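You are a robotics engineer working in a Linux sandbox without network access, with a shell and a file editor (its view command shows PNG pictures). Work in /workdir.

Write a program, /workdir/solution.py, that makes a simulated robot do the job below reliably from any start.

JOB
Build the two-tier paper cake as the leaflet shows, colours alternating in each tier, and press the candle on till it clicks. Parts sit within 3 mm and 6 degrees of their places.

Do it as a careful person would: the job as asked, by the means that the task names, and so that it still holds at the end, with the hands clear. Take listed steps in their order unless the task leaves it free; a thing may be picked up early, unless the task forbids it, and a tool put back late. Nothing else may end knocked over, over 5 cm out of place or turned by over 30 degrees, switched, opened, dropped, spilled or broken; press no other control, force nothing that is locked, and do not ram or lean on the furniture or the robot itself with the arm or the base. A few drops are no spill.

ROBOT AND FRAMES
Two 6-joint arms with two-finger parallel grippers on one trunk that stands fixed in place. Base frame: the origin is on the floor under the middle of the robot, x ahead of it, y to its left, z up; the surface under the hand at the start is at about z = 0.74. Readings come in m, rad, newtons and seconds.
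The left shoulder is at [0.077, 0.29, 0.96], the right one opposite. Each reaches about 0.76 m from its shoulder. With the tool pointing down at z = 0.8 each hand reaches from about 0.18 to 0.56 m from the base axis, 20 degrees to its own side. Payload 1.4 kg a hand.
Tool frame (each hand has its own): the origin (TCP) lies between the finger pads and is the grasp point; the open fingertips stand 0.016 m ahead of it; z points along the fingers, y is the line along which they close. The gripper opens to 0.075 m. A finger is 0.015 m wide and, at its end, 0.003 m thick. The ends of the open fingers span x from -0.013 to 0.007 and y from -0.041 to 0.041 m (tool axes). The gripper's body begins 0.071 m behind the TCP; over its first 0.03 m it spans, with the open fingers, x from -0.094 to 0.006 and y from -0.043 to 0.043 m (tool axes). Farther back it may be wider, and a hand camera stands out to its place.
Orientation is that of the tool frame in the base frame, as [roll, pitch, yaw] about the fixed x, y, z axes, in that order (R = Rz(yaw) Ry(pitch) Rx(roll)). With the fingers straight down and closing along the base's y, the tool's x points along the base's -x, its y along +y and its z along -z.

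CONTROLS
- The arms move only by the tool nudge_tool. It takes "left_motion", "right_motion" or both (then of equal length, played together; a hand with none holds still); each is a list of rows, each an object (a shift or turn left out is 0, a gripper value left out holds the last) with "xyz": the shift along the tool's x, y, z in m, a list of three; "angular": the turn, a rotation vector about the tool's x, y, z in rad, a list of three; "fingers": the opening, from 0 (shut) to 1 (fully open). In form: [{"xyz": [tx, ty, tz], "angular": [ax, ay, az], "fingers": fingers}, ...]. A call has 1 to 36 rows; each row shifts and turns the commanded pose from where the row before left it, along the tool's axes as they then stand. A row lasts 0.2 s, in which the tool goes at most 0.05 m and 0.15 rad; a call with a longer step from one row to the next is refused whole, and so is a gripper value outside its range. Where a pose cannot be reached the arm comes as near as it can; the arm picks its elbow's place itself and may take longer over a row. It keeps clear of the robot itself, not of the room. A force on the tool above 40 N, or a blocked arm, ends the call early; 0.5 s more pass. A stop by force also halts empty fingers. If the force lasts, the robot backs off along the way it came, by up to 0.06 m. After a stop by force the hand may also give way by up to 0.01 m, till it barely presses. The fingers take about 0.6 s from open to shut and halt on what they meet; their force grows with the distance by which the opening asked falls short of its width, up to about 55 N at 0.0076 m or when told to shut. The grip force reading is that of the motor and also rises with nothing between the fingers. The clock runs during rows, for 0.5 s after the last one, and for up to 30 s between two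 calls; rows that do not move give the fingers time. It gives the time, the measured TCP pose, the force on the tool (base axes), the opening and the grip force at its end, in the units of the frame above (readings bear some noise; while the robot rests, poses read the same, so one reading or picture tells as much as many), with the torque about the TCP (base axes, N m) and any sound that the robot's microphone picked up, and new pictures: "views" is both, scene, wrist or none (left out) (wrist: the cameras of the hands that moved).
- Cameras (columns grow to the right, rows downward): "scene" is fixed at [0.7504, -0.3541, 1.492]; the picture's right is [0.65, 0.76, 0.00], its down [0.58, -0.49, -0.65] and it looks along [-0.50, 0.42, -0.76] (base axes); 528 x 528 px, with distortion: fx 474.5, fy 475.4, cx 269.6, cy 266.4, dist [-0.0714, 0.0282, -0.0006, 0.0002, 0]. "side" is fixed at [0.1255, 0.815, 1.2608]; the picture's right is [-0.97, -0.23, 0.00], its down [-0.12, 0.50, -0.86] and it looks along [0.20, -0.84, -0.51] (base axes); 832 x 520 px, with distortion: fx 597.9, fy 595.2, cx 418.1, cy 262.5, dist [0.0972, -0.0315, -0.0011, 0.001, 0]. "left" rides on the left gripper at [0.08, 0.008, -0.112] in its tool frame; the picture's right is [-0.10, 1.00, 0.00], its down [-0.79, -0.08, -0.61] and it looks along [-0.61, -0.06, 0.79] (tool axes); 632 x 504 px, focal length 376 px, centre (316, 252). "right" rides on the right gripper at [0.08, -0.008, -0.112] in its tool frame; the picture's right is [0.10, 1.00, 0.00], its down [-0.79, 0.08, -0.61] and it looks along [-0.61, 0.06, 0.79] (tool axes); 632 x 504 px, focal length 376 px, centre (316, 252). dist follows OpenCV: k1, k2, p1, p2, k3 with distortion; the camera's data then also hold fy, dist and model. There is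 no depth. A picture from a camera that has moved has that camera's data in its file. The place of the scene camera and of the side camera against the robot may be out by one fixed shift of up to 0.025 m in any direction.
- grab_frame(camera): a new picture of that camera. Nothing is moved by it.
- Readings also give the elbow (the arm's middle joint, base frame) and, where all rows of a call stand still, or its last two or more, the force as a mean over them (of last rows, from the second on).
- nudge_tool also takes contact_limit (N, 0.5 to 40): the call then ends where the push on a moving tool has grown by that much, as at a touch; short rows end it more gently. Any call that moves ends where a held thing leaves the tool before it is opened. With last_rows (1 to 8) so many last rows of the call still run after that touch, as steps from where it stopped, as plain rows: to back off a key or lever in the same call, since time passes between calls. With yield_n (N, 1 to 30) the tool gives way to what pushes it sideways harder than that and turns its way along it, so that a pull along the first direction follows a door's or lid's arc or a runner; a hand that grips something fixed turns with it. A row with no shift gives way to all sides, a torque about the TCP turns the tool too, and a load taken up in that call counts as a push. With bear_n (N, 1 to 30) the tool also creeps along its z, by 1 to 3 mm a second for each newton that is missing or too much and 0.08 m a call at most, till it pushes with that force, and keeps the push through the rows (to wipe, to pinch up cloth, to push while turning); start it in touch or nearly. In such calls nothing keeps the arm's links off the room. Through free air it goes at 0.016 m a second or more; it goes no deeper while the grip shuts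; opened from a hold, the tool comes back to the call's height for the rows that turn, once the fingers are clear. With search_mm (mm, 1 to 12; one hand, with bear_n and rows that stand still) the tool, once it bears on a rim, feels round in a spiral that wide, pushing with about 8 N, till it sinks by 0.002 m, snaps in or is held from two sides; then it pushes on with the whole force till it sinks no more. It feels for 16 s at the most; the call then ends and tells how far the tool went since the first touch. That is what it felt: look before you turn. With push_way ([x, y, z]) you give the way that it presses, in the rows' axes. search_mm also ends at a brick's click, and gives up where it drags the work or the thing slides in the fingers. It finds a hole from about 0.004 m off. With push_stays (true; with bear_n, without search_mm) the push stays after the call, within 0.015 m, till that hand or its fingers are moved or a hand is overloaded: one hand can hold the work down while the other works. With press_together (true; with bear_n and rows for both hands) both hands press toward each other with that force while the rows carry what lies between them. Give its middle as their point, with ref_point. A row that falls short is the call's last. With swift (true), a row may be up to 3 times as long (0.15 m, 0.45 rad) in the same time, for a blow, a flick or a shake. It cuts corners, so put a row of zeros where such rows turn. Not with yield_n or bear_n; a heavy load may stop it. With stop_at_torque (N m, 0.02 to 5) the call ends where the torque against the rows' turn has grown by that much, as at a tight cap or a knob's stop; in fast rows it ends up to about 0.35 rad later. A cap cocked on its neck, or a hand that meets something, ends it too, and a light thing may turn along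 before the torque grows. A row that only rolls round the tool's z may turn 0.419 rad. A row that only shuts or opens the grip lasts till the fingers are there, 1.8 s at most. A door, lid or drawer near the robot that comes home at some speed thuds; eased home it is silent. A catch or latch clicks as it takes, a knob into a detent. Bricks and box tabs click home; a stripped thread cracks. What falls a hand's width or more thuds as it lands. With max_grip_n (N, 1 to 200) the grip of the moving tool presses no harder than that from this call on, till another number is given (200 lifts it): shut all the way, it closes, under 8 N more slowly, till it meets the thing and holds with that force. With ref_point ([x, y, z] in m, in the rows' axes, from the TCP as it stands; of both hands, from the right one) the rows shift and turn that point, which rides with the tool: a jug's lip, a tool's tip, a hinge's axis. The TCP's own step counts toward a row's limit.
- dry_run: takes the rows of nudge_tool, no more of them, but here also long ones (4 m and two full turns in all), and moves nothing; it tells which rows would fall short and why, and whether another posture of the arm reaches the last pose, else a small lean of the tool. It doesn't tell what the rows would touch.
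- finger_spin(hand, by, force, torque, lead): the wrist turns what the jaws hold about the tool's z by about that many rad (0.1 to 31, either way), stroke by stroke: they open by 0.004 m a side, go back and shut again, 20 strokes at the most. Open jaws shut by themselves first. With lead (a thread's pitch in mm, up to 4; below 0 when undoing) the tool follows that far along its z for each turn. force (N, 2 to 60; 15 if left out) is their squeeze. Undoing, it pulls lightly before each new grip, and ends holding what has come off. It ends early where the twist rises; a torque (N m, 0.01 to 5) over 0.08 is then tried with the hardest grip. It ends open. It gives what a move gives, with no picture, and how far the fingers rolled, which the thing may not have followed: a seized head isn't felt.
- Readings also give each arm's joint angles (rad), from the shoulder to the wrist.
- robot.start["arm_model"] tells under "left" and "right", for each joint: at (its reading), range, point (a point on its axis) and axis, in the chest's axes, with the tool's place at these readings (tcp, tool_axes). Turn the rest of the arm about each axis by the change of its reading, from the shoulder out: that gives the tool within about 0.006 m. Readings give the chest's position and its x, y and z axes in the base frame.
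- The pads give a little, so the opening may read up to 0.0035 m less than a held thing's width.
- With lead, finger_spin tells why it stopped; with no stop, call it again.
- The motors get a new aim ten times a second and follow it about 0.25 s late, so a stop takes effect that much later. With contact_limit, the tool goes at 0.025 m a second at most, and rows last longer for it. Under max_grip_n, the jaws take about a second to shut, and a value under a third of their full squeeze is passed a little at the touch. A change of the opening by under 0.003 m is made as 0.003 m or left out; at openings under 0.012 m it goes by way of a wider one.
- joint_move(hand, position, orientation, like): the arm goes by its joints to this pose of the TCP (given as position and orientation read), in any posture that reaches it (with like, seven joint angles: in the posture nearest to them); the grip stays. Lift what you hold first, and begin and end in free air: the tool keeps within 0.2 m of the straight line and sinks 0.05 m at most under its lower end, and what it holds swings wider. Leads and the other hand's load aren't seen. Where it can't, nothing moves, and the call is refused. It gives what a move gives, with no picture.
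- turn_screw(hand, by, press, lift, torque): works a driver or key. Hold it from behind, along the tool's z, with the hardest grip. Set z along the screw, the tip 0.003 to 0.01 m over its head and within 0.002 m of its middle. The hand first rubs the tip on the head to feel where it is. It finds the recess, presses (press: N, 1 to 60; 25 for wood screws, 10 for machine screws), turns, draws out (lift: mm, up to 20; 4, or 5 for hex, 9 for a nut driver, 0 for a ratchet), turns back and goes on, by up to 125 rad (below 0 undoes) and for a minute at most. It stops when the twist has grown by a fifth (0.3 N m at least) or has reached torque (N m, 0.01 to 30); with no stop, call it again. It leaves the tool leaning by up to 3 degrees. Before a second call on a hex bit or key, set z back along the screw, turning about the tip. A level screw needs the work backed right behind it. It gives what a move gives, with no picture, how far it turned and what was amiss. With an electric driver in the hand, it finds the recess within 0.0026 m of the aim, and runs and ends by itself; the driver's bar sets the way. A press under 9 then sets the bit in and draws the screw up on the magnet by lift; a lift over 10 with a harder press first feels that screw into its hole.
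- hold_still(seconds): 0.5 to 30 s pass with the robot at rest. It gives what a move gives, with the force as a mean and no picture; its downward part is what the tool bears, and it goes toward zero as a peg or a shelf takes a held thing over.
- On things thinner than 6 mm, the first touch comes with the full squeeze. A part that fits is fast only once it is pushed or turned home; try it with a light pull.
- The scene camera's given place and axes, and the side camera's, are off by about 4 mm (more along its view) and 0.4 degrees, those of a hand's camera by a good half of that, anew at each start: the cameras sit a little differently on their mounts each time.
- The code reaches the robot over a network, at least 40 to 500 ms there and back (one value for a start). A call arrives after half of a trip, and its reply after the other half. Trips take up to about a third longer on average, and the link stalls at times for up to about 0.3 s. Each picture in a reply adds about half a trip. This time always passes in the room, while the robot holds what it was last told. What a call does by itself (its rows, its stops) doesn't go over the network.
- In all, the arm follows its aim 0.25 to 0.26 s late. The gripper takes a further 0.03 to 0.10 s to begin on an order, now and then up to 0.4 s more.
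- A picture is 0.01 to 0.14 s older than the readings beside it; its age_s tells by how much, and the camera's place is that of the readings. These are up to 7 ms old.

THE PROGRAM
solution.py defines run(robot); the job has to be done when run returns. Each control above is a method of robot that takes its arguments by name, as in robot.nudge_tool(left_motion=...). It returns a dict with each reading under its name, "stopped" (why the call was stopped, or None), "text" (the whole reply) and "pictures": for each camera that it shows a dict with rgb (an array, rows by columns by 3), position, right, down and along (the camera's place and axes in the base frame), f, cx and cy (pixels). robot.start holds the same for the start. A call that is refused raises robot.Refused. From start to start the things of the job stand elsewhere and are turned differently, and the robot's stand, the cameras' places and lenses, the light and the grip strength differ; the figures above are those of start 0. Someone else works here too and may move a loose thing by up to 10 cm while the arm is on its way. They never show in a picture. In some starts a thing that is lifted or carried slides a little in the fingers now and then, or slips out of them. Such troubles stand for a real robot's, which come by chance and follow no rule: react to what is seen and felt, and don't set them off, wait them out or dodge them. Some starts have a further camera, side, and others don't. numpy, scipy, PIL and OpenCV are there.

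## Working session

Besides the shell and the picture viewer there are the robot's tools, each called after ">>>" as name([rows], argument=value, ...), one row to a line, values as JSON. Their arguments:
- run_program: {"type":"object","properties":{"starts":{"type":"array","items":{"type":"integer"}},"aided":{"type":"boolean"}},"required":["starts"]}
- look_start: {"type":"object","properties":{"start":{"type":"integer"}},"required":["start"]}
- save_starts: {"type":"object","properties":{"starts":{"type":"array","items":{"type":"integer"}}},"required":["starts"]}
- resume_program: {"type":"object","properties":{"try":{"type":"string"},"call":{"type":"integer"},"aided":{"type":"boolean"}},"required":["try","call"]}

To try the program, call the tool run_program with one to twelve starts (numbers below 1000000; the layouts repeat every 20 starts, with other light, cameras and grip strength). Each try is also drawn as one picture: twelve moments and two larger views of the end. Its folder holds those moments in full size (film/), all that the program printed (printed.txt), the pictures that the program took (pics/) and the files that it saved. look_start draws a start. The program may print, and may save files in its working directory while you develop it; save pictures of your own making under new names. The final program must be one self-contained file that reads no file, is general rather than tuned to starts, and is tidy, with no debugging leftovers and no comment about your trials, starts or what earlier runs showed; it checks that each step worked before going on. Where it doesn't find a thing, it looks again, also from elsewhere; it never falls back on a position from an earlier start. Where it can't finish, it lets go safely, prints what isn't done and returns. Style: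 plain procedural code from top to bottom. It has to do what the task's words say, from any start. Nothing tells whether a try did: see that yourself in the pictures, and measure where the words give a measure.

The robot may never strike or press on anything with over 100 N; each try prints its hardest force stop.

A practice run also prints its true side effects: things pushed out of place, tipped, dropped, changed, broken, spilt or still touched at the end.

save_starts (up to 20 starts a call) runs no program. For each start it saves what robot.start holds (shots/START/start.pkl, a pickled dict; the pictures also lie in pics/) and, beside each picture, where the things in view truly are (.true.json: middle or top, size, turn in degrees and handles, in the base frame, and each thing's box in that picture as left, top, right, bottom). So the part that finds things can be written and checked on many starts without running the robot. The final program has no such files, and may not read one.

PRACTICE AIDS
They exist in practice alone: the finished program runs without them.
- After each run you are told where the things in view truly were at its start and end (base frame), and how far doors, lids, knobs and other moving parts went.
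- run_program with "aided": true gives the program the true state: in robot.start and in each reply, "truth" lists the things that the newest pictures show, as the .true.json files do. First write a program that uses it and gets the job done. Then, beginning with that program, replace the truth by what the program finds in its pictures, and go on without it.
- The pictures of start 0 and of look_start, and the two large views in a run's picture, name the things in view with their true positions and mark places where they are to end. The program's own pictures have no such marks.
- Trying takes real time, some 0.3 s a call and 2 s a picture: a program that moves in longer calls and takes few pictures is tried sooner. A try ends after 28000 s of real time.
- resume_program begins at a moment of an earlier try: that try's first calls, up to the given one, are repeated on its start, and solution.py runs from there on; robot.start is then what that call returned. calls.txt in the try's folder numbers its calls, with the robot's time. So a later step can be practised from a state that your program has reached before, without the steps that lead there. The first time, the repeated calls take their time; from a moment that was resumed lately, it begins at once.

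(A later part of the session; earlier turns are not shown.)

```bash
cd /workdir && cat src/p4*.py
```

```text
# ---------------------------------------------------------------- the filter

SIZE = 2 * ARM_SIZE + 6 * len(KIT)
FIT_SLACK = np.diag(np.r_[[0.15] * 3, [0.003] * 3] ** 2)
GOOD_MATCH, FAIR_MATCH = 0.58, 0.5


def start_filter(start):
    state.update(reply=start, spread=np.zeros((SIZE, SIZE)), parts=[], tray=np.zeros((0, 2), np.float32))
    for hand in HANDS:
        arm = state[hand] = load_arm(start, hand)
        arm["last_look"] = joints_now(hand)
        pose, twists = true_tool(arm, arm["last_look"])
        rows = (inv(adjoint(pose)) @ twists)[:3]
        state["spread"][arm["columns"], arm["columns"]] = np.linalg.solve(
            np.eye(ARM_SIZE) + np.diag(ERROR_SPREAD ** 2) @ rows.T @ rows / 10 ** 2, np.diag(ERROR_SPREAD ** 2))
    for index, kind in enumerate(KIT):
        first = 2 * ARM_SIZE + 6 * index
        state["parts"].append({"kind": kind, "pose": None, "hand": None, "doubt": True, "fell": False, "match": None,
                               "shown": 0, "seat": None, "fixes": 0, "failed": dict.fromkeys(HANDS, 0.0),
                               "columns": slice(first, first + 6)})


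def known_parts():
    return [part for part in state["parts"] if part["pose"] is not None]


def pose_of(part):
    return tool_now(part["hand"]) @ part["pose"] if part["hand"] else part["pose"]


def middle_of(part):
    return carried(pose_of(part), MODELS[part["kind"]]["middle"])


def centre_of(part):
    return part["pose"] @ frame(MODELS[part["kind"]]["middle"])


def loosen(parts, pivot, spreads):
    """Allow that parts have moved as one, by about these shifts along and turns about the axes of pivot."""
    link = np.zeros((SIZE, 6))
    for part in parts:
        link[part["columns"]] = adjoint(inv(centre_of(part)) @ pivot) * spreads
        link[part["columns"]][5] *= not MODELS[part["kind"]]["round"]
    state["spread"] += link @ link.T


def loosen_level(parts, shift, turn, upward=0.0, tip=0.0):
    loosen(parts, centre_of(parts[0]), (shift, shift, upward, tip, tip, turn))


def put(part, pose):
    """Set the pose of a part afresh."""
    part["pose"] = pose
    state["spread"][part["columns"]] = state["spread"][:, part["columns"]] = 0
    loosen_level([part], 0.1, 0.002, 0.15, 0.002)


def pads_of(part):
    """A frame between the pads, with y along their line of closing and z along the held part's upright."""
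    up = part["pose"][:3, 2]
    return frame((0.5, 0, 9), (0, np.arctan2(up[0], up[2]), 0))


def forget_play(hand):
    """What the arm model misses holds only near the posture in which it was seen."""
    arm, joints = state[hand], joints_now(hand)
    keep = 0.95 * np.exp(-norm(joints - arm["last_look"]) / 0.7)
    columns = np.arange(SIZE)[arm["columns"]][PLAY]
    arm["last_look"] = joints
    arm["errors"][PLAY] *= keep
    state["spread"][columns] *= keep
    state["spread"][:, columns] *= keep
    state["spread"][columns, columns] += (1 - keep ** 2) * ERROR_SPREAD[PLAY] ** 2


def snapshot():
    return (state["spread"].copy(), [state[hand]["errors"].copy() for hand in HANDS],
            [part["pose"] for part in state["parts"]])


def restore(saved):
    state["spread"] = saved[0].copy()
    for hand, errors in zip(HANDS, saved[1]):
        state[hand]["errors"] = errors.copy()
    for part, pose in zip(state["parts"], saved[2]):
        part["pose"] = pose


def advance(step):
    for hand in HANDS:
        state[hand]["errors"] += step[state[hand]["columns"]]
    for part in known_parts():
        middle = MODELS[part["kind"]]["middle"]
        shift, turn = step[part["columns"]].reshape(2, 3)
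        part["pose"] = part["pose"] @ frame(middle + shift, turn) @ frame(-middle)


def filter_step(terms, taken):
    """The step that best meets the terms, after the step already taken, and the new spread."""
    weight, pull = np.zeros((SIZE, SIZE)), np.zeros(SIZE)
    for link, rows, misses, weights in terms:
        local = (rows.T * weights) @ rows
        slack = link.T @ inv(np.eye(6) + local @ FIT_SLACK)
        weight += slack @ local @ link
        pull += slack @ ((rows.T * weights) @ misses)
    spread = np.linalg.solve(np.eye(SIZE) + state["spread"] @ weight, state["spread"])
    spread = (spread + spread.T) / 2
    return spread @ (pull + weight @ taken) - taken, spread


# ---------------------------------------------------------------- seeing

def tray_tint(arm, tint):
    """The tray's tint in a hand's camera: the least red of the tints that fill much of its first pictures."""
    if len(arm["tints"]) < 30000:
        samples = tint[::8, ::8].reshape(-1, 3)
        arm["tints"] = np.vstack([arm["tints"], samples[samples[:, 2] > np.percentile(samples[:, 2], 80) - 1.2]])
    samples = arm["tints"]
    counts = cv2.GaussianBlur(np.histogram2d(samples[:, 0], samples[:, 1], 100, 2 * [(-1, 1)])[0], (0, 0), 1.5)
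    peaks = np.argwhere((counts == cv2.dilate(counts, np.ones((5, 5)))) & (counts > 0.1 * counts.max()))
    return np.median(samples[(abs(samples[:, :2] - (peaks[0] / 50 - 0.99)) < 0.1).all(1)], 0)


def make_view(hand, picture):
    arm, rgb = state[hand], picture["rgb"].astype(np.float32)
    logs = np.log(cv2.GaussianBlur(rgb, (0, 0), 0.8) + 4)
    tint = np.dstack([logs[..., 0] - logs[..., 1], logs[..., 2] - logs[..., 1], logs[..., 1]])
    view = {"hand": hand, "tint": tint - tray_tint(arm, tint), "maps": {},
            "lab": 1.4 * cv2.GaussianBlur(cv2.cvtColor(np.sqrt(rgb / 255), cv2.COLOR_RGB2Lab), (0, 0), 0.8),
            "f": picture["f"], "centre": np.array([picture["cx"], picture["cy"]]) - 0.5,
            "size": np.array(rgb.shape[1::-1]), "joints": joints_now(hand), "gap": gap_now(hand)}
    aim(view)
    return view


def solids_of(part):
    return [(pose_of(part), solid) for solid in MODELS[part["kind"]]["solids"]]


def aim(view):
    """Bring the camera of a view, and all that can hide things in it, up to the filter."""
    arm = state[view["hand"]]
    view["tool"], view["twists"] = true_tool(arm, view["joints"])
    view["camera"] = view["tool"] @ arm["mount"] @ frame(*arm["errors"][MOUNT].reshape(2, 3))
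    view["near"] = [(view["tool"], solid + (0, 0, 0, 2.5)) for solid in gripper_solids(view["gap"])]
    view["far"] = [(np.eye(4), np.array([(1, 0, 0, SLAB[0]), (0, 0, 1, SLAB[1]), (0, 0, -1, -805)]))]
    for part in known_parts():
        if part["seat"] is not None or not part["doubt"]:
            view["near" if part["hand"] else "far"] += solids_of(part)


def project(view, points):
    local = (points - view["camera"][:3, 3]) @ view["camera"][:3, :3]
    return local[..., :2] / np.maximum(local[..., 2:], 1) * view["f"] + view["centre"]


def passage(points, eye, pose, planes):
    """The shares of the way from points to the eye at which it enters and leaves a solid."""
    normals = planes[:, :3] @ pose[:3, :3].T
    start = (points - pose[:3, 3]) @ normals.T - planes[:, 3]
    change = normals @ (eye - pose[:3, 3]) - planes[:, 3] - start + 1e-9
    return np.where(change < 0, -start / change, 0).max(1), np.where(change > 0, -start / change, 1).min(1)


def in_sight(view, points, solids):
    """The indices of the points that lie in the picture with no solid before them."""
    eye, pixels = view["camera"][:3, 3], project(view, points)
    seen = np.flatnonzero(((pixels > 4) & (pixels < view["size"] - 5)).all(1))
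    points = points + 2 * (eye - points) / norm(eye - points, axis=1)[:, None]
    for solid in solids:
        enter, leave = passage(points[seen], eye, *solid)
        seen = seen[enter >= leave]
    return seen


def far_points(view, step):
    """A point far out on the ray of every so many pixels."""
    pixels = np.dstack(np.meshgrid(*(np.arange(step // 2, size, step) for size in view["size"])))
    return carried(view["camera"], 400 * np.dstack([(pixels - view["centre"]) / view["f"], np.ones(pixels.shape[:2])]))


def likeness(tint, colours):
    table = COLOUR_TABLE[colours]
    return np.exp(-0.5 * np.square((tint - table[..., :3]) / table[..., 3:]).sum(-1))


def link_of(view, part):
    """How the filter's state moves a part against the camera, in the axes of the part."""
    columns, link = state[view["hand"]]["columns"], np.zeros((6, SIZE))
    link[:, columns][:, MOUNT] = -adjoint(view["camera"])
    if not part["hand"]:
        link[:, columns] -= view["twists"]
    centre = pose_of(part) @ frame(MODELS[part["kind"]]["middle"])
    link = inv(adjoint(centre)) @ link
    if "columns" in part:
        link[:, part["columns"]] = np.eye(6)
    return link, centre


def pixel_rows(view, centre, points, normals):
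    """How far points move along normals in the picture as their part moves."""
    local = (points - view["camera"][:3, 3]) @ view["camera"][:3, :3]
    slope = np.c_[normals, -(normals * local[:, :2]).sum(1) / local[:, 2]] * view["f"] / local[:, 2:]
    slope = slope @ view["camera"][:3, :3].T @ centre[:3, :3]
    return np.c_[slope, np.cross(carried(inv(centre), points), slope)]


def outline(view, part):
    """The visible outline of a part: points, pixels, outward normals in the picture and colours."""
    model, pose, eye = MODELS[part["kind"]], pose_of(part), view["camera"][:3, 3]
    edges = [model["edges"]]
    for x, radius, low, high, count, colour in model["posts"]:
        ray = (carried(inv(pose), eye) - (x, 0, 0)) * (1, 1, 0)
        for side in (-1, 1):
            out = rotation(side * np.arccos(min(radius / norm(ray), 1)) * UP) @ ray / norm(ray)
            edges.append(line(radius * out + (x, 0, low), radius * out + (x, 0, high), count, -out, NONE, colour))
    edges = np.vstack(edges)
    points = carried(pose, edges[:, :3])
    along, inward, facing = (edges[:, i:i + 3] @ pose[:3, :3].T for i in (3, 6, 9))
    rays = (eye - points) / norm(eye - points, axis=1)[:, None]
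    keep = (abs((along * rays).sum(1)) < 0.95) & (~facing.any(1) | ((facing * rays).sum(1) > 0.15))
    keep = np.flatnonzero(keep)
    if "columns" in part:
        keep = keep[in_sight(view, points[keep], view["near"] + view["far"] + int(part["doubt"]) * solids_of(part))]
    else:
        keep = keep[in_sight(view, points[keep], [])]
    points, along, inward = points[keep], along[keep], inward[keep]
    pixels = project(view, points)
    normals = (project(view, points + 0.1 * along) - pixels)[:, ::-1] * (1, -1)
    normals /= norm(normals, axis=1)[:, None]
    normals[((project(view, points + 0.01 * inward) - pixels) * normals).sum(1) > 0] *= -1
    return points, pixels, normals, edges[keep, 12].astype(int)


def edges_near(view, pixels, normals, colours, reach):
    """Steps in the picture along each normal: their offsets, and how well each fits the colour."""
    steps, along = np.arange(-reach - 2, reach + 3), normals[:, ::-1] * (1, -1)
    lab = tint = 0
    for aside in (-1.5, 0, 1.5):
        xy = ((pixels + aside * along)[:, None] + steps[:, None] * normals[:, None]).astype(np.float32)
        lab = lab + cv2.remap(view["lab"], xy, None, cv2.INTER_LINEAR, borderMode=cv2.BORDER_REPLICATE) / 3
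        tint = tint + cv2.remap(view["tint"], xy, None, cv2.INTER_LINEAR, borderMode=cv2.BORDER_REPLICATE) / 3
    slope = norm(lab[:, 2:] - lab[:, :-2], axis=2)
    before, here, after = slope[:, :-2], slope[:, 1:-1], slope[:, 2:]
    peak = (here > before) & (here >= after)
    offsets = steps[2:-2] + peak * 0.5 * (before - after) / np.minimum(before - 2 * here + after, -1e-6)
    inside = np.sqrt(likeness(tint[:, :-4], colours[:, None])) * np.where(colours == COLOUR["any"], 0.5, 1)[:, None]
    return offsets, peak * here ** 2 / (here ** 2 + 16) * (0.05 + 0.95 * inside)


def fit_outlines(view, parts):
    """Fit the filter to the edges in the view, and note in each part how well it matches."""
    taken, spread = np.zeros(SIZE), state["spread"]
    for shrinks in ((1, 0.7), (0.5, 0.35), (0.2, 0)):
        samples = []
        for part in parts:
            points, pixels, normals, colours = outline(view, part)
            part["match"], part["shown"] = None, np.count_nonzero(colours)
            if part["shown"] >= 14:
                link, centre = link_of(view, part)
                rows = pixel_rows(view, centre, points, normals)
                blur = np.clip(np.sqrt(((rows @ link @ state["spread"]) * (rows @ link)).sum(1)), 2, 7)
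                reach = int(3 + 2.2 * shrinks[0] * blur.max())
                samples.append((part, link, rows, colours, blur, *edges_near(view, pixels, normals, colours, reach)))
        step = np.zeros(SIZE)
        for shrink in np.repeat(shrinks, 2):
            terms = []
            for part, link, rows, colours, blur, offsets, strengths in samples:
                width = np.maximum(shrink * blur, 1)
                odds = strengths * np.exp(-0.5 * ((offsets - (rows @ (link @ step))[:, None]) / width[:, None]) ** 2)
                total = odds.sum(1)
                found = total / (total + 0.15)
                part["match"] = found[colours > 0].mean()
                terms.append((link, rows, (odds * offsets).sum(1) / (total + 1e-9), found / width ** 2))
            step, spread = filter_step(terms, taken)
        advance(step)
        taken += step
        aim(view)
    state["spread"] = spread


def open_pixels(view):
    """Where the picture is not covered by the hand or what it holds."""
    if "open" not in view:
        points = far_points(view, 4)
        mask = np.zeros(points.shape[:2], np.float32)
        mask.flat[in_sight(view, points.reshape(-1, 3), view["near"])] = 1
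        view["open"] = cv2.resize(mask, tuple(view["size"]), interpolation=cv2.INTER_NEAREST)
    return view["open"]


def colour_scores(view, faces, places, turn):
    """How well the face samples show their colours when turned and set at each of the places."""
    pixels = project(view, places[:, None] + faces[:, :3] @ rotation(turn * UP).T)
    pixels = np.clip(np.rint(pixels), 0, view["size"] - 1).astype(int)
    index = pixels[..., 1] * view["size"][0] + pixels[..., 0]
    shown, scores = open_pixels(view).ravel()[index], np.ones(len(places))
    colours = np.unique(faces[:, 3]).astype(int)
    for colour in colours:
        if abs(colour) not in view["maps"]:
            view["maps"][abs(colour)] = np.sqrt(likeness(view["tint"], abs(colour))).ravel()
        group = faces[:, 3] == colour
        hits, count = (view["maps"][abs(colour)][index[:, group]] * shown[:, group]).sum(1), shown[:, group].sum(1)
        if colour > 0:
            scores *= (hits / np.maximum(count, 0.6 * group.sum())) ** (1 / (colours > 0).sum())
        else:
            scores *= 1 - 0.7 * hits / np.maximum(count, 1)
    return scores


def colour_search(view, faces, pivot, radius, turn, count=1):
    """The best level moves, within a radius and a turn about pivot, of face samples: (score, move)."""
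    faces = faces - np.r_[pivot, 0]
    step = np.clip(radius / 4, 2, 6)
    line_of_steps = np.arange(-(radius // step), radius // step + 1) * step
    places = pivot + np.array(np.meshgrid(line_of_steps, line_of_steps, 0)).reshape(3, -1).T
    places = places[(abs(project(view, places) - view["centre"]) < view["size"] / 2 + 60).all(1)]
    turns = np.arange(-(turn // (step / 18)), turn // (step / 18) + 1) * step / 18
    scores = np.array([colour_scores(view, faces, places, angle) for angle in turns])
    around = np.array(np.meshgrid((-1, 0, 1), (-1, 0, 1), 0)).reshape(3, -1).T
    moves = []
    while len(moves) < count and scores.size and scores.max() > 0.2:
        row, column = np.unravel_index(scores.argmax(), scores.shape)
        place, angle = places[column], turns[row]
        scores[:, norm(places - place, axis=1) < 22] = 0
        for fine in (step / 2, step / 3, step / 5):
            angles = angle + (np.array([-1, 0, 1]) * fine / 18 if turn else np.zeros(1))
            local = np.array([colour_scores(view, faces, place + fine * around, a) for a in angles])
            row, column = np.unravel_index(local.argmax(), local.shape)
            place, angle = place + fine * around[column], angles[row]
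        moves.append((local.max(), frame(place, angle * UP) @ frame(-pivot)))
    return moves


def faces_of(kind, pose):
    faces = MODELS[kind]["faces"]
    return np.c_[carried(pose, faces[:, :3]), faces[:, 3]]


def unsure_of(view, part):
    link = link_of(view, part)[0]
    return np.sqrt(((link @ state["spread"]) * link).sum(1))


def mistakable(view, part):
    """Whether the camera's place against a wedge is so unsure that a like one could be taken for it."""
    return not MODELS[part["kind"]]["round"] and unsure_of(view, part)[:2].max() > 12


def align(view, part):
    """Find a part by its colours where the filter is too unsure to go by edges."""
    (link, centre), unsure = link_of(view, part), unsure_of(view, part)
    faces = faces_of(part["kind"], part["pose"])
    seen = faces[in_sight(view, faces[:, :3], view["near"] + view["far"])]
    if unsure[:2].max() < 1.5 or len(seen) < 0.6 * len(faces):
        return
    turn = 0 if MODELS[part["kind"]]["round"] else 3 * unsure[5] + 0.1
    for score, move in colour_search(view, faces, centre[:3, 3], 3 * unsure[:2].max() + 4, turn):
        if score > 0.45:
            points = seen[:, :3].repeat(2, 0)
            normals = np.tile(np.eye(2), (len(seen), 1))
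            misses = ((project(view, carried(move, points)) - project(view, points)) * normals).sum(1)
            rows = pixel_rows(view, centre, points, normals)
            weights = np.full(len(rows), 0.5 / np.square(rows[:, :2]).sum())
            step, state["spread"] = filter_step([(link, rows, misses, weights)], np.zeros(SIZE))
            advance(step)
            aim(view)


def beside_ray(view, point, other):
    """How far another point lies from the ray through a point."""
    eye = view["camera"][:3, 3]
    return norm(np.cross(point - eye, other - eye)) / norm(point - eye)


def guesses(view, kind, pose, fallen):
    """Poses that look alike from the camera, each with how it may rise and tip, and a handicap."""
    model, found = MODELS[kind], []
    pivot, grip = frame(model["middle"] + (4, 0, 0)), frame(model["middle"] * (1, 1, 2))
    for turn in (0, -2.1, 2.1) if kind in SMALL else (0,):
        level = pose @ pivot @ frame(NONE, turn * UP) @ inv(pivot)
        ray = (view["camera"] - level @ grip)[:3, 3]
        found.append((level, (6, 0.08) if "stub" in model else (), 0))
        found += [(shifted(level, rise * ray / ray[2]) @ grip @ frame(NONE, tip) @ inv(grip), (8, 0.1), 0.06)
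                  for rise in fallen * [8, 30, 55, 80] for tip in np.vstack([NONE, 0.25 * spokes(4)])]
    faces, solids = model["faces"][model["faces"][:, 3] > 0, :3], view["near"] + view["far"]
    return [guess for guess in found if len(in_sight(view, carried(guess[0], faces), solids)) > 0.7 * len(faces)]


def discover(view, kind):
    """Give what shows of this kind, and is not yet explained, to the parts that are in doubt."""
    model, camera = MODELS[kind], view["camera"]
    family = [part for part in state["parts"] if part["kind"] == kind]
    ahead = camera[:3, :3] @ (0, -0.3, 1)
    rest = frame(camera[:3, 3] + ahead * (TRAY_HEIGHT - camera[2, 3]) / ahead[2])
    pivot, radius = carried(rest, model["middle"]), 1.1 * (camera[2, 3] - TRAY_HEIGHT)
    for score, move in colour_search(view, faces_of(kind, rest), pivot, radius, 0 if model["round"] else np.pi,
                                     len(family) + 2):
        place, fallen = carried(move, pivot), any(part["fell"] for part in family)
        doubted = [part for part in family if part["doubt"] and part["seat"] is None and not part["hand"]]
        explained = any(beside_ray(view, place, middle_of(part))
                        < (20 if part["match"] else 30 + 3 * unsure_of(view, part)[:2].max())
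                        for part in family if not part["doubt"])
        if score < (0.25 if fallen else 0.4) or explained or not doubted:
            continue
        part = min(doubted, key=lambda other: 150 if other["pose"] is None else norm(middle_of(other) - place))
        saved = snapshot()
        best = (0.6, saved, None, 0)
        for pose, freedom, handicap in guesses(view, kind, move @ rest, fallen):
            restore(saved)
            put(part, pose)
            loosen_level([part], 3, 0.1, *freedom)
            aim(view)
            fit_outlines(view, [part])
            if part["shown"] >= 30 and part["match"] - handicap > best[0]:
                best = (part["match"] - handicap, snapshot(), part["match"], handicap)
        restore(best[1])
        part.update(match=best[2], doubt=best[2] is None, fell=part["fell"] or best[3] > 0)
        aim(view)


def note_tray(view):
    """Widen the known floor of the tray by the largest teal patch in the view."""
    teal = (likeness(view["tint"][::4, ::4], COLOUR["teal"]) > 0.3).astype(np.uint8)
    count, labels, stats, _ = cv2.connectedComponentsWithStats(cv2.erode(teal, np.ones((3, 3))))
    if count > 1 and stats[1:, 4].max() > 400 and any(part["match"] for part in known_parts() if not part["hand"]):
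        pixels = 4 * np.argwhere(labels == 1 + stats[1:, 4].argmax())[:, ::-1]
        rays = np.c_[(pixels - view["centre"]) / view["f"], np.ones(len(pixels))] @ view["camera"][:3, :3].T
        rays = rays[rays[:, 2] < -0.6]
        eye = view["camera"][:3, 3]
        points = np.vstack([state["tray"], (eye + rays * (TRAY_HEIGHT - eye[2]) / rays[:, 2:])[:, :2]])
        state["tray"] = cv2.convexHull(points.astype(np.float32))[:, 0] if len(points) else state["tray"]


def mean_match(parts):
    seen = [part for part in parts if part["match"] is not None]
    return np.average([part["match"] for part in seen], weights=[part["shown"] for part in seen]) if seen else 0


def best_fit(view, parts, trials, bar):
    """Try moves of parts, each with its spreads and a handicap, and keep the one that matches best above bar."""
    saved = snapshot()
    best = (bar, saved, [part["match"] for part in parts])
    for pivot, move, spreads, handicap in trials:
        for part in parts:
            part["pose"] = pivot @ move @ inv(pivot) @ part["pose"]
        loosen(parts, pivot, spreads)
        aim(view)
        if spreads[0] > 2:
            for part in parts:
                align(view, part)
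        fit_outlines(view, parts)
        if mean_match(parts) - handicap > best[0]:
            best = (mean_match(parts) - handicap, snapshot(), [part["match"] for part in parts])
        restore(saved)
    restore(best[1])
    for part, match in zip(parts, best[2]):
        part["match"] = match
    aim(view)


def slopes_at(view, points):
    """The steps of colour in the picture at these points, each scaled to one at the most."""
    if "slopes" not in view:
        slopes = np.dstack([cv2.Sobel(view["lab"], cv2.CV_32F, *way) for way in ((1, 0), (0, 1))])
        view["slopes"] = slopes / np.sqrt(np.square(slopes).sum(2, keepdims=True) + 15 ** 2)
    pixels = project(view, points).astype(np.float32)
    return np.dstack([cv2.remap(half, pixels, None, cv2.INTER_LINEAR) for half in np.dsplit(view["slopes"], 2)])


def clear_of_others(view, points):
    return in_sight(view, points, view["near"] + [(pose, planes + (0, 0, 0, 1.2)) for pose, planes in view["far"]])


def remember_looks(view, part):
    """Keep the points of a held part at which the picture shows the clearest steps."""
    eye, points = view["camera"][:3, 3], far_points(view, 2).reshape(-1, 3)
    ways = [passage(points, eye, *solid) for solid in solids_of(part)]
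    shares = np.max([leave * (enter < leave) for enter, leave in ways], 0)
    points = (points + shares[:, None] * (eye - points))[shares > 0]
    points = points[clear_of_others(view, points)]
    if len(points) > 300:
        slopes = slopes_at(view, points[None])[0]
        clearest = np.argsort(-norm(slopes, axis=1))[:600]
        part["looks"] = carried(inv(pose_of(part)), points[clearest]), slopes[clearest]


def slide_of(view, part):
    """How a held part has slid and swung between the pads, going by its remembered looks. None if they are gone."""
    (points, slopes), pads = part["looks"], pads_of(part)
    points, units = carried(inv(pads) @ part["pose"], points), np.array([1, 1, 1, 0.03, 0.03, 0.03])

    def scores(moves):
        places = np.array([carried(view["tool"] @ pads @ frame(*(move * units).reshape(2, 3)), points) for move in moves])
        return (slopes_at(view, places) * slopes).sum(2).mean(1) - 0.015 * np.sqrt(norm(moves, axis=1))

    model = MODELS[part["kind"]]
    sinks = np.arange(-5, min(model["bulk"][:, 2].max() - model["grip"][2] - 2, 22), 0.7)
    grid = np.array([(0, 0, -sink, 0, swing, 0) for sink in sinks for swing in range(-14, 15)])
    steps, found = np.vstack([np.zeros(6), np.eye(6)[[0, 2, 4, 5]], -np.eye(6)[[0, 2, 4, 5]]]), []
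    for move in (np.zeros(6), *grid[np.argsort(-scores(grid))[:4]]):
        for size in np.repeat((0.8, 0.4, 0.2), 4):
            move = move + size * steps[scores(move + size * steps).argmax()]
        found.append(move)
    fits = scores(np.array(found))
    return found[fits.argmax()] * units if fits.max() > 0.25 * np.square(slopes).sum(1).mean() else None


def follow_held(view, part):
    """Fit a part that has just been gripped. From then on, see whether it moves in the fingers."""
    if part["looks"] is None:
        fit_outlines(view, [part])
        remember_looks(view, part)
        return
    pads, slide = pads_of(part), slide_of(view, part)
    if slide is not None:
        part["pose"] = pads @ frame(*slide.reshape(2, 3)) @ inv(pads) @ part["pose"]
        aim(view)
        return
    best_fit(view, [part], [(pads, frame(NONE, (0, swing, 0)), (2, 0.3, 2, 0.03, 0.06, 0.05), 0.03 * abs(swing))
                            for swing in np.arange(-1.2, 1.3, 0.12)], GOOD_MATCH)
    if part["match"]:
        remember_looks(view, part)


def follow_nudged(view, parts):
    """Fit parts that no longer match where they were. A wedge may have gone round with the board."""
    if parts[0]["kind"] in SMALL and parts[0]["seat"] is not None:
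        trials = [(only("board")["pose"], frame(NONE, turn * UP), (0.5, 0.5, 0, 0, 0, 0.04), 0)
                  for turn in (-0.3, -0.2, -0.1, 0.1, 0.2, 0.3)]
        best_fit(view, parts, trials, max(mean_match(parts) + 0.08, FAIR_MATCH))
    pivot, still = centre_of(parts[0]), np.eye(4)
    trials = [(pivot, still, (1.5, 1.5, 0, 0, 0, 0.04), 0), (pivot, still, (10, 10, 0, 0, 0, 0.2), 0.04)]
    if len(parts) == 1:
        trials.append((pivot, still, (3, 3, 4, 0.06, 0.06, 0.06), 0.1))
    best_fit(view, parts, trials, max(mean_match(parts) + 0.06, GOOD_MATCH))


def study(hand, picture):
    """Take in a new picture from a hand's camera."""
    forget_play(hand)
    view = make_view(hand, picture)
    fingers = [{"kind": kind, "hand": hand, "pose": frame((0, side * view["gap"] / 2, 0))}
               for kind, side in (("finger+", 1), ("finger-", -1))]
    for part in state["parts"]:
        part["match"] = None
    standing = [part for part in known_parts() if not part["hand"]]
    for part in sorted(standing, key=lambda other: unsure_of(view, other)[:2].max()):
        if not part["doubt"] and not mistakable(view, part):
            align(view, part)
    parts = standing = [part for part in standing if not mistakable(view, part)]
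    saved = snapshot()
    for _ in range(4):
        fit_outlines(view, fingers + parts)
        poor = [part for part in parts if part["match"] is not None and part["match"] < FAIR_MATCH]
        if not poor:
            break
        limit = (min(part["match"] for part in poor) + FAIR_MATCH) / 2
        parts = [part for part in parts if part["match"] is None or part["match"] > limit]
        restore(saved)
        aim(view)
    for part in standing:
        group = cake() if part["kind"] == "drum" else [part]
        threaded = MODELS[part["kind"]]["round"] and part["seat"] is not None
        if not threaded and sum(member["shown"] for member in group if member["match"] is not None) >= 30:
            lost = part["doubt"] and part["seat"] is None
            if mean_match(group) < GOOD_MATCH and not lost:
                follow_nudged(view, group)
            part["doubt"] = bool(mean_match(group) < (GOOD_MATCH if lost else FAIR_MATCH - 0.05 * (not part["doubt"])))
    for kind in dict.fromkeys(part["kind"] for part in state["parts"] if part["doubt"] and part["seat"] is None):
        if not seated() if kind == "drum" else state["linked"]:
            discover(view, kind)
    note_tray(view)
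    return view
```

```bash
cd /workdir && cat src/p7*.py
```

```text
# ---------------------------------------------------------------- the cake

SEATS = {"pink": (0, 90, 180, 270), "brown": (45, 135, 225, 315), "board": (0,),
         "yellow": (30, 150, 270), "white": (90, 210, 330), "candle": (0,)}
DOWEL_TOP = 117.5
NEAT = 0.6


def only(kind):
    return state["parts"][KIT.index(kind)]


def seated(kinds=SEATS):
    return [part for part in state["parts"] if part["kind"] in kinds and part["seat"] is not None]


def cake():
    return [only("drum")] + seated()


def base_of(kind):
    return only("drum" if kind in LARGE + ("board",) else "board")


def phase_of(tier, seat=None):
    """How a tier is turned, going by the wedges beside a seat or else by all of its wedges."""
    mates = [part for part in seated(tier) if part["seat"] != seat]
    beside = [part for part in mates if seat is not None and abs(wrapped((part["seat"] - seat) * DEGREE)) < 1.1]
    if not mates:
        return state["phase"] if tier == LARGE else phase_of(LARGE)
    spans = [carried(part["pose"], 1.2 * MODELS[part["kind"]]["middle"]) - base_of(tier[0])["pose"][:3, 3]
             for part in beside or mates]
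    angles = [np.arctan2(span[1], span[0]) - part["seat"] * DEGREE for span, part in zip(spans, beside or mates)]
    return np.angle(np.exp(1j * np.array(angles)).sum())


def seat_pose(kind, seat, whole_tier=False):
    """Where a part belongs."""
    base = base_of(kind)
    model = MODELS[base["kind"]]
    if MODELS[kind]["round"]:
        height = carried(base["pose"], model["hub"] * UP)[2]
        return frame(np.r_[carried(only("drum")["pose"], DOWEL_TOP * UP)[:2], height])
    tier, outward = (LARGE, 0.9) if kind in LARGE else (SMALL, -0.2)
    angle = phase_of(tier, None if whole_tier else seat) + seat * DEGREE
    return frame(carried(base["pose"], model["floor"] * UP), angle * UP) @ frame((outward, 0, 0))


def offset_of(part, goal):
    """How far a part's middle lies from where goal has it, in the axes of goal, and how far it is turned."""
    model, pose = MODELS[part["kind"]], inv(goal) @ pose_of(part)
    turn = tilt(pose) if model["round"] else norm(rotation_vector(pose))
    return carried(pose, model["middle"]) - model["middle"], turn


def shake_cake(shift):
    """Allow that a touch has shifted the drum with all that is on it, and turned the board."""
    loosen_level(cake(), shift, shift / 100)
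    if seated(SMALL):
        loosen_level(seated(("board",) + SMALL), 0.1 * shift, shift / 25)


def shake_tier(kind):
    """Allow that a wedge of this kind has pushed the others of its tier."""
    shake_cake(0.5)
    for mate in seated(LARGE if kind in LARGE else SMALL):
        loosen_level([mate], 0.6, 0.01)


def floor_height(kind):
    """How high a part of this kind stands when it is on the cake."""
    drum, board = MODELS["drum"], MODELS["board"]
    above_board = board["floor"] if kind in SMALL else board["hub"] if kind == "candle" else 0
    return TRAY_HEIGHT + (drum["floor"] if kind in LARGE else drum["hub"] + above_board)


def attach(hand, part, pose):
    """Note that the fingers have closed on a part that had this pose in the tool frame."""
    model = MODELS[part["kind"]]
    part.update(hand=hand, seat=None, looks=None)
    put(part, shifted(pose, (0, -carried(pose, model["grip"] + 6 * UP)[1], 0)))
    loosen([part], pads_of(part), (0.5, 0.25, 0.5, 0.008, 0.008, 0.02))


def detach(part, height):
    """Note that a part has been let go, to stand level at this height."""
    pose, middle = pose_of(part), MODELS[part["kind"]]["middle"]
    part.update(hand=None, fell=False)
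    put(part, frame(np.r_[carried(pose, middle)[:2], height + middle[2]], heading(pose) * UP) @ frame(-middle))
    loosen_level([part], 1.0, 0.03, *((3, 0.08) if "stub" in MODELS[part["kind"]] else ()))
    if part["kind"] in ("board", "candle") and part["seat"] is not None:
        tie_to_dowel(part)


def tie_to_dowel(part):
    """A part that is threaded on the dowel shares the drum's axis."""
    drum = only("drum")
    put(part, frame(np.r_[drum["pose"][:2, 3], floor_height(part["kind"])]))
    link = np.eye(SIZE)
    link[part["columns"], drum["columns"]] = adjoint(inv(centre_of(part)) @ centre_of(drum))
    state["spread"] = link @ state["spread"] @ link.T
    loosen_level([part], 0.25, 0)


# ---------------------------------------------------------------- finding

MIDDLE = [(410, 80), (540, 80), (260, 80)]
SURVEY = [(330, 270), (470, 270), (330, -150), (470, -150), (220, -120), (220, 300), (600, -120), (600, 270),
          (280, 450), (450, 450), (280, -310), (450, -310)]
VIEWS_OF_CAKE = [(0.4, -0.1), (-0.4, 0.35), (0.8, 0.35), (-0.8, 0.1)]


def look_at(place, distance=350.0, hand=None, twist=0.0, best_lean=-0.1):
    """Look down on a place of the table, with the nearer hand if none is named."""
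    hand = hand or nearer_hand(place)
    arm, target, stands = state[hand], np.r_[place[:2], TRAY_HEIGHT], []
    out = target - arm["points"][0]
    for lean in np.arange(-0.5, 0.8, 0.1):
        tool = tool_pose(NONE, 0.6 * np.arctan2(out[1], out[0]) + twist, lean)
        tool = shifted(tool, target - carried(tool, arm["mount"][:3, 3] + distance * np.array([-0.34, 0, 0.94])))
        too_near = max(250 - tool[0, 3], 0)
        tool[0, 3] += too_near
        joints = joints_for(arm, tool)[0]
        if joints[2] > LEAST_ELBOW and joint_room(arm, joints) > 0.06:
            stands.append((abs(lean - best_lean) + too_near / 100, tool))
    if not stands:
        return None
    use(hand)
    travel(hand, min(stands, key=lambda stand: stand[0])[1], None if held_by(hand) else FULL_GAP)
    return look(hand)


def link_arms():
    """Show the drum to each hand from two sides: it has no look-alike, so it ties their views together."""
    drum = only("drum")
    for hand in HANDS[::-1]:
        views = 0
        for place, twist in zip(MIDDLE + SURVEY, 8 * [0.4, -0.4]):
            look_at(place if drum["doubt"] else middle_of(drum), 330, hand, twist)
            views += (drum["match"] or 0) > GOOD_MATCH
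            if views == 2:
                break
        else:
            return False
    state["linked"] = True
    return True


def recentre():
    """Pictures fix only how things lie to one another: shift all so that the hands are, on average, as read."""
    shift = np.zeros(3)
    for arm in (state[hand] for hand in HANDS):
        joints = model_joints(arm, tool_pose((380, arm["points"][0, 1] / 2, 800)))[0]
        shift[:2] += (chain(arm, joints)[0] - true_tool(arm, joints)[0])[:2, 3] / 2
    for hand in HANDS:
        state[hand]["errors"][STAND][:3] += shift
    for part in known_parts():
        part["pose"] = shifted(part["pose"], shift)
    state["tray"] += shift[:2]


def search(parts):
    """Look from one place after another until all of these parts are found, or one that has fallen."""
    def found():
        return not any(part["doubt"] for part in parts) or any(part["fell"] and not part["doubt"] for part in parts)

    last_seen = [middle_of(part) for part in parts if part["doubt"] and part["pose"] is not None]
    for distance, twist in ((350, 0), (270, 0.5), (300, -0.5)):
        for place in last_seen + MIDDLE[:1] + SURVEY + MIDDLE:
            if found():
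                return
            look_at(place, distance, twist=twist)


# ---------------------------------------------------------------- handling

def let_go(hand, height):
    """Open the fingers, rise, and see where the part stands."""
    part = held_by(hand)
    detach(part, height)
    set_fingers(hand, MODELS[part["kind"]]["width"] + 14)
    lift(hand, 65 if part["kind"] == "candle" else 45)
    look(hand)


def clear_of_slab(part, pose):
    """The pose, drawn out from under the robot's slab."""
    nearest = carried(pose, MODELS[part["kind"]]["edges"][:, :3])[:, 0].min()
    return shifted(pose, (max(SLAB[0] + 17 - nearest, 0), 0, 0))


def stays_put(way):
    """Look again whether the part is still where the carry was planned for."""
    look(way["hand"])
    shift, turn = offset_of(way["part"], way["source"])
    return not way["part"]["doubt"] and norm(shift) < 12 and turn < 0.25


def close_on(way):
    """Close the fingers on a part's grip and give its pose in the tool frame. None if it has moved or is missed."""
    hand, part, grasp = way["hand"], way["part"], way["grasp"]
    model = MODELS[part["kind"]]
    just_above = (model["bulk"][:, 2].max() - model["grip"][2] + 6) * UP
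    use(hand)
    travel(hand, hover_of(part["pose"] @ grasp, max(50, just_above[2] + 15)), model["width"] + OPEN_BY)
    loosen_level([part], 1.5, 0.03, *((5, 0.08) if askew(part) else ()))
    if not stays_put(way) or part["match"] is None:
        return None
    glide(hand, shifted(part["pose"] @ grasp, just_above), 6)
    if not stays_put(way):
        return None
    settle(hand, shifted(part["pose"] @ grasp, just_above), NONE, 2.5, 5)
    glide(hand, part["pose"] @ grasp, 6)
    if not stays_put(way) or (tool_now(hand) - part["pose"] @ grasp)[2, 3] > 9:
        return None
    settle(hand, part["pose"] @ grasp, NONE, 1.2, 1.3)
    pose = inv(tool_now(hand)) @ part["pose"]
    if norm((pose @ grasp)[:3, 3]) > 4.5:
        return None
    set_fingers(hand, 0, max_grip_n=10)
    if abs(gap_now(hand) - model["width"]) > 3.5:
        loosen_level([part], 4, 0.1)
        return None
    return pose


def pick_up(way):
    """Grip a part and lift it. False if that did not work."""
    hand, part, pose = way["hand"], way["part"], close_on(way)
    if pose is None:
        return False
    attach(hand, part, pose)
    look_holding(hand)
    place = pose_of(part)
    drawn = clear_of_slab(part, place)
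    if norm(drawn - place) > 1:
        bring(hand, shifted(place, 9 * UP), 3)
        bring(hand, shifted(drawn, 11 * UP), 4)
    bring(hand, shifted(drawn, 20 * UP), 6)
    return True


def back_off(way):
    """Let go and rise with no part set in place, and count it against that grasp."""
    hand, part = way["hand"], way["part"]
    if part["hand"]:
        detach(part, TRAY_HEIGHT)
        part.update(doubt=True, fell=True)
    set_fingers(hand, MODELS[part["kind"]]["width"] + OPEN_BY)
    lift(hand, 50)
    look(hand)
    part["failed"][hand] += 0.5 * (1 + np.cos(SPINS - way["spin"]))


def tool_for(part, pose):
    """The tool's pose that gives the held part this pose, and the point of the tool at the part's foot.

    A part that has swung in the fingers may put that out of reach; it is then tipped about its foot.
    """
    arm, tool = state[part["hand"]], pose @ inv(part["pose"])
    foot = carried(part["pose"], MODELS[part["kind"]]["middle"] * (1, 1, 0))
    pivot = frame(carried(tool, foot))
    axis = np.cross(pivot[:3, 3] - arm["points"][0], UP)
    for _ in range(20):
        if joints_for(arm, tool)[0][2] < LEAST_ELBOW - 0.03:
            tool = pivot @ frame(NONE, 0.5 * DEGREE * axis / norm(axis)) @ inv(pivot) @ tool
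    return tool, foot


def bring(hand, pose, step=8.0, free=True):
    glide(hand, tool_for(held_by(hand), pose)[0], step, free=free)


def hold_at(hand, pose, level, upward):
    return settle(hand, *tool_for(held_by(hand), pose), level, upward)


def set_down(hand, rest):
    """Stand the held part at a free place."""
    rest = clear_of_slab(held_by(hand), rest)
    travel(hand, tool_for(held_by(hand), shifted(rest, 60 * UP))[0])
    look_holding(hand)
    bring(hand, shifted(rest, 10 * UP))
    look(hand)
    bring(hand, shifted(rest, -UP), 3, False)
    let_go(hand, rest[2, 3])


def cake_stays(hand, tool):
    """Take the tool to a pose over the cake. False if the cake is not where it was."""
    use(hand)
    travel(hand, tool)
    before = middle_of(only("drum"))
    shake_cake(1.0)
    (look_holding if held_by(hand) else look)(hand)
    return not only("drum")["doubt"] and norm(middle_of(only("drum")) - before) < 15


def has_swung(way):
    """Whether the held part has turned so far between the pads that it has to be gripped anew."""
    return norm(rotation_vector(way["part"]["pose"] @ way["grasp"])) > 0.33


def outer_rise(part, goal):
    """How far the outer end of a wedge is above where goal has it."""
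    return carried(inv(goal) @ pose_of(part), MODELS[part["kind"]]["middle"] * (2, 1, 0))[2]


def seat_wedge(way):
    """Lower a wedge beside its seat, slide it in toward the hub over the rim, and set it down."""
    hand, part, kind = way["hand"], way["part"], way["part"]["kind"]
    model, base = MODELS[kind], MODELS[base_of(kind)["kind"]]
    over_rim = base["rim"] - base["floor"] + 5

    def goal(outward, upward):
        return seat_pose(kind, way["seat"]) @ frame((outward, 0, upward))

    if not cake_stays(hand, tool_for(part, goal(model["aside"], model["rise"]))[0]):
        return False
    for inward, slack in ((0.8, 2.2), (1.4, 2.2), (2.2, 3), (3.2, 3)):
        bring(hand, goal(model["aside"], model["height"] + 6), 6, False)
        look_holding(hand)
        if has_swung(way):
            break
        hold_at(hand, goal(model["aside"], model["height"] + 6), 1.5, 3)
        bring(hand, goal(model["aside"] - 2, over_rim + 9), 6)
        if offset_of(part, goal(0, over_rim + 9))[0][2] > 5.5:
            continue
        bring(hand, goal(-inward, over_rim), 2.5, False)
        shake_cake(0.5)
        look(hand)
        hold_at(hand, goal(-inward, over_rim), 0.8, 2)
        bring(hand, goal(-inward, -1.5), 3, False)
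        shake_tier(kind)
        look(hand)
        if outer_rise(part, goal(0, 0)) < slack:
            if norm(offset_of(part, goal(0, 0))[0][:2]) > 0.9:
                hold_at(hand, goal(0, 0), 0.5, 2)
                shake_cake(1.0)
            part["seat"] = way["seat"]
            let_go(hand, floor_height(kind))
            return True
    lift(hand, 50)
    return False


def trim(way):
    """Take a seated wedge by its rose and slide it to its place."""
    hand, part, pose = way["hand"], way["part"], close_on(way)
    if pose is None:
        back_off(way)
        return
    attach(hand, part, pose)
    look_holding(hand)
    hold_at(hand, seat_pose(part["kind"], way["seat"], True), 0.4, 2)
    shake_tier(part["kind"])
    part["seat"] = way["seat"]
    let_go(hand, floor_height(part["kind"]))


def over_dowel(way, height, aside=NONE):
    """The pose of a round part at a height over the dowel's tip."""
    tip = carried(only("drum")["pose"], DOWEL_TOP * UP)
    return frame(tip + height * UP + aside, heading(way["goal"]) * UP)


def thread(way):
    """Bring the hole of the held part over the dowel and lower it until the dowel is in. False if it stays out."""
    hand, part = way["hand"], way["part"]
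    if not cake_stays(hand, tool_for(part, over_dowel(way, MODELS[part["kind"]]["hover"]))[0]):
        return False
    for aside in np.vstack([NONE, NONE, 1.5 * spokes(4), 2.8 * spokes(7)]):
        bring(hand, over_dowel(way, 3, aside), 4)
        for _ in range(3):
            look_holding(hand)
            if norm((inv(over_dowel(way, 3, aside)) @ pose_of(part))[:2, 3]) < 0.5:
                break
            hold_at(hand, over_dowel(way, 3, aside), 0.4, 1.5)
        bring(hand, over_dowel(way, -9, aside), 2, False)
        shake_cake(0.3)
        look_holding(hand)
        if has_swung(way):
            break
        if offset_of(part, over_dowel(way, 0))[0][2] < -2.5:
            return True
    lift(hand, 25)
    return False


def shows_on_cake(part):
    """Whether a threaded part is seen where it belongs, from one side or another."""
    for twist, lean in VIEWS_OF_CAKE:
        if (part["match"] or 0) > FAIR_MATCH:
            break
        shake_cake(1.0)
        look_at(middle_of(only("drum")), 290, twist=twist, best_lean=lean)
    return (part["match"] or 0) > FAIR_MATCH


def seat_board(way):
    """Thread the board on the dowel, let it down onto the lower tier, and see from above that it lies there."""
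    hand, part = way["hand"], way["part"]
    if not thread(way):
        return False
    for depth, slack in ((1, 3), (6, 3), (14, 5)):
        bring(hand, over_dowel(way, MODELS["drum"]["hub"] - DOWEL_TOP - depth), 4, False)
        shake_cake(1.0)
        look_holding(hand)
        if pose_of(part)[2, 3] < floor_height("board") + slack:
            part["seat"] = 0
            let_go(hand, floor_height("board"))
            if not shows_on_cake(part):
                part.update(seat=None, doubt=True, fell=True)
            return True
    bring(hand, over_dowel(way, 20), 4, False)
    return False


def seat_candle(way):
    """Set the candle on the dowel and press harder step by step until it clicks."""
    hand, part = way["hand"], way["part"]
    if not thread(way):
        return False
    set_fingers(hand, 0, max_grip_n=200)
    tool, foot = tool_for(part, over_dowel(way, floor_height("candle") - TRAY_HEIGHT - DOWEL_TOP))
    for force in range(4, 40, 4):
        if state["clicked"] or not press(hand, tool, foot, [force - 2] + 4 * [force]):
            break
    press(hand, tool, foot, np.linspace(force, 0, 6))
    look_holding(hand)
    if not state["clicked"] and pose_of(part)[2, 3] > floor_height("candle") + 1.5:
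        bring(hand, over_dowel(way, 20), 4, False)
        return False
    part["seat"] = 0
    let_go(hand, floor_height("candle"))
    return True


def carry(way):
    """Do one planned carry; a part that finds no seat goes back to where it came from."""
    hand, part = way["hand"], way["part"]
    try:
        if part["seat"] is not None:
            trim(way)
        elif not pick_up(way):
            back_off(way)
        elif way["seat"] is None:
            set_down(hand, way["goal"])
        elif not {"board": seat_board, "candle": seat_candle}.get(part["kind"], seat_wedge)(way):
            set_down(hand, rest_for(way))
    except state["robot"].Refused:
        anchor(hand)
        if part["hand"]:
            set_down(hand, rest_for(way))
        raise
    except RuntimeError as slip:
        print(slip)
        back_off(way)


def twist_of_tiers():
    """How far the upper tier has to turn to stand to the lower one as in the leaflet."""
    return wrapped(phase_of(LARGE) - phase_of(SMALL))


def turn_board(higher):
    """Take the board by the top of its tube, above the wedges, and turn the upper tier right."""
    board = only("board")
    way = way_in_place(board, higher)
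    if way is None:
        return
    if close_on(way) is not None:
        turn = board["pose"] @ frame(NONE, twist_of_tiers() * UP) @ inv(board["pose"])
        glide(way["hand"], turn @ tool_now(way["hand"]), free=False)
        for part in seated(SMALL):
            part["pose"] = turn @ part["pose"]
    shake_cake(1.5)
    back_off(way)


def misfit(part):
    """How badly a part sits on the cake: 1 is the limit, and under NEAT it is left alone."""
    shift, turn = offset_of(part, seat_pose(part["kind"], part["seat"], True))
    return max(norm(shift) / 2.8, turn / (5.5 * DEGREE)) + part["doubt"]


def on_cake(part):
    return norm((middle_of(part) - middle_of(only("drum")))[:2]) < MODELS["drum"]["size"]


def worst_of(tier, limit):
    """Look over a tier, from several sides if need be. Give the wedge that sits worst, if that is beyond limit."""
    for twist, lean in VIEWS_OF_CAKE:
        for part in seated(tier):
            loosen_level([part], 0.7, 0.015)
        look_at(middle_of(only("drum")), 290, twist=twist, best_lean=lean)
        worst = max(seated(tier), key=misfit)
        if misfit(worst) < limit:
            return None
        if twist < 0 and not worst["doubt"]:
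            break
    return worst


def inspect(tier, limit):
    """Slide the wedges of a tier right. One that stays amiss gives up its seat, to be set anew."""
    for _ in range(5):
        part = worst_of(tier, limit)
        if part is None or part["fixes"] >= (4 if misfit(part) > 1 else 2):
            return
        part["fixes"] += 1
        way = None if part["doubt"] or part["fixes"] > 2 else way_in_place(part)
        if way:
            carry(way)
        elif misfit(part) > 1:
            part.update(seat=None, fell=part["doubt"])
        if part["seat"] is None:
            return


def next_kind():
    return next((kind for kind in SEATS if len(seated([kind])) < len(SEATS[kind])), None)


def build():
    """Seat the parts in the leaflet's order. Give the reason if that can't go on."""
    if not link_arms():
        return "the drum was not found"
    recentre()
    search(state["parts"])
    state["phase"] = np.angle(sum(np.exp(4j * heading(part["pose"])) for part in known_parts()
                                  if part["kind"] in LARGE)) / 4
    setbacks = turns = 0
    for _ in range(50):
        kind = next_kind()
        if kind is None:
            return None
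        if kind == "candle" and abs(twist_of_tiers()) > 2.5 * DEGREE and turns < 3:
            turn_board(7 + 3 * turns)
            inspect(SMALL, NEAT)
            turns += 1
            continue
        parts = [part for part in state["parts"] if part["kind"] == kind and part["seat"] is None]
        seats = [seat for seat in SEATS[kind] if seat not in [part["seat"] for part in seated([kind])]]
        recentre()
        search([only("drum")])
        search(parts)
        parts = [part for part in parts if not part["doubt"]]
        if not parts or only("drum")["doubt"]:
            return f"the {'drum' if parts else kind + ' part'} was not found"
        way = plan([part for part in parts if part["fell"] or on_cake(part)] or parts, seats)
        if way is None:
            setbacks += 1
            if setbacks > 3:
                return f"no hand can carry the {kind} part"
            for part in parts:
                part.update(doubt=True, failed=dict.fromkeys(HANDS, 0.0))
            continue
        # The board will hide the cake from the camera, so the empty hand first takes its bearings from there.
        if kind == "board" and way["seat"] is not None:
            if not cake_stays(way["hand"], over_dowel(way, MODELS[kind]["hover"]) @ way["grasp"]):
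                continue
        carry(way)
        tier = SMALL if seated(["board"]) else LARGE
        if next_kind() != kind and kind != "board":
            inspect(tier, NEAT)
        elif any(misfit(part) > 1 for part in seated(tier)):
            inspect(tier, 1)
    return "too many carries failed"


def run(robot):
    state.update(robot=robot, working=None, linked=False, clicked=False)
    start_filter(robot.start)
    for hand in HANDS:
        study(hand, robot.start["pictures"][hand])
    try:
        for hand in HANDS:
            anchor(hand)
            park(hand)
        trouble = build()
        use(None)
    except robot.Refused as refusal:
        trouble = f"a move was refused: {refusal}"
    missing = [part["kind"] for part in state["parts"][1:] if part["seat"] is None]
    crooked = [part["kind"] for part in seated() if misfit(part) > 1 and not part["doubt"]]
    if trouble:
        print(f"Not done, as {trouble}. Not on the cake: {', '.join(missing)}.")
    elif crooked:
        print(f"The cake is built, but these parts may not sit right: {', '.join(crooked)}.")
    else:
        print("The cake is built and the candle is on.")
```

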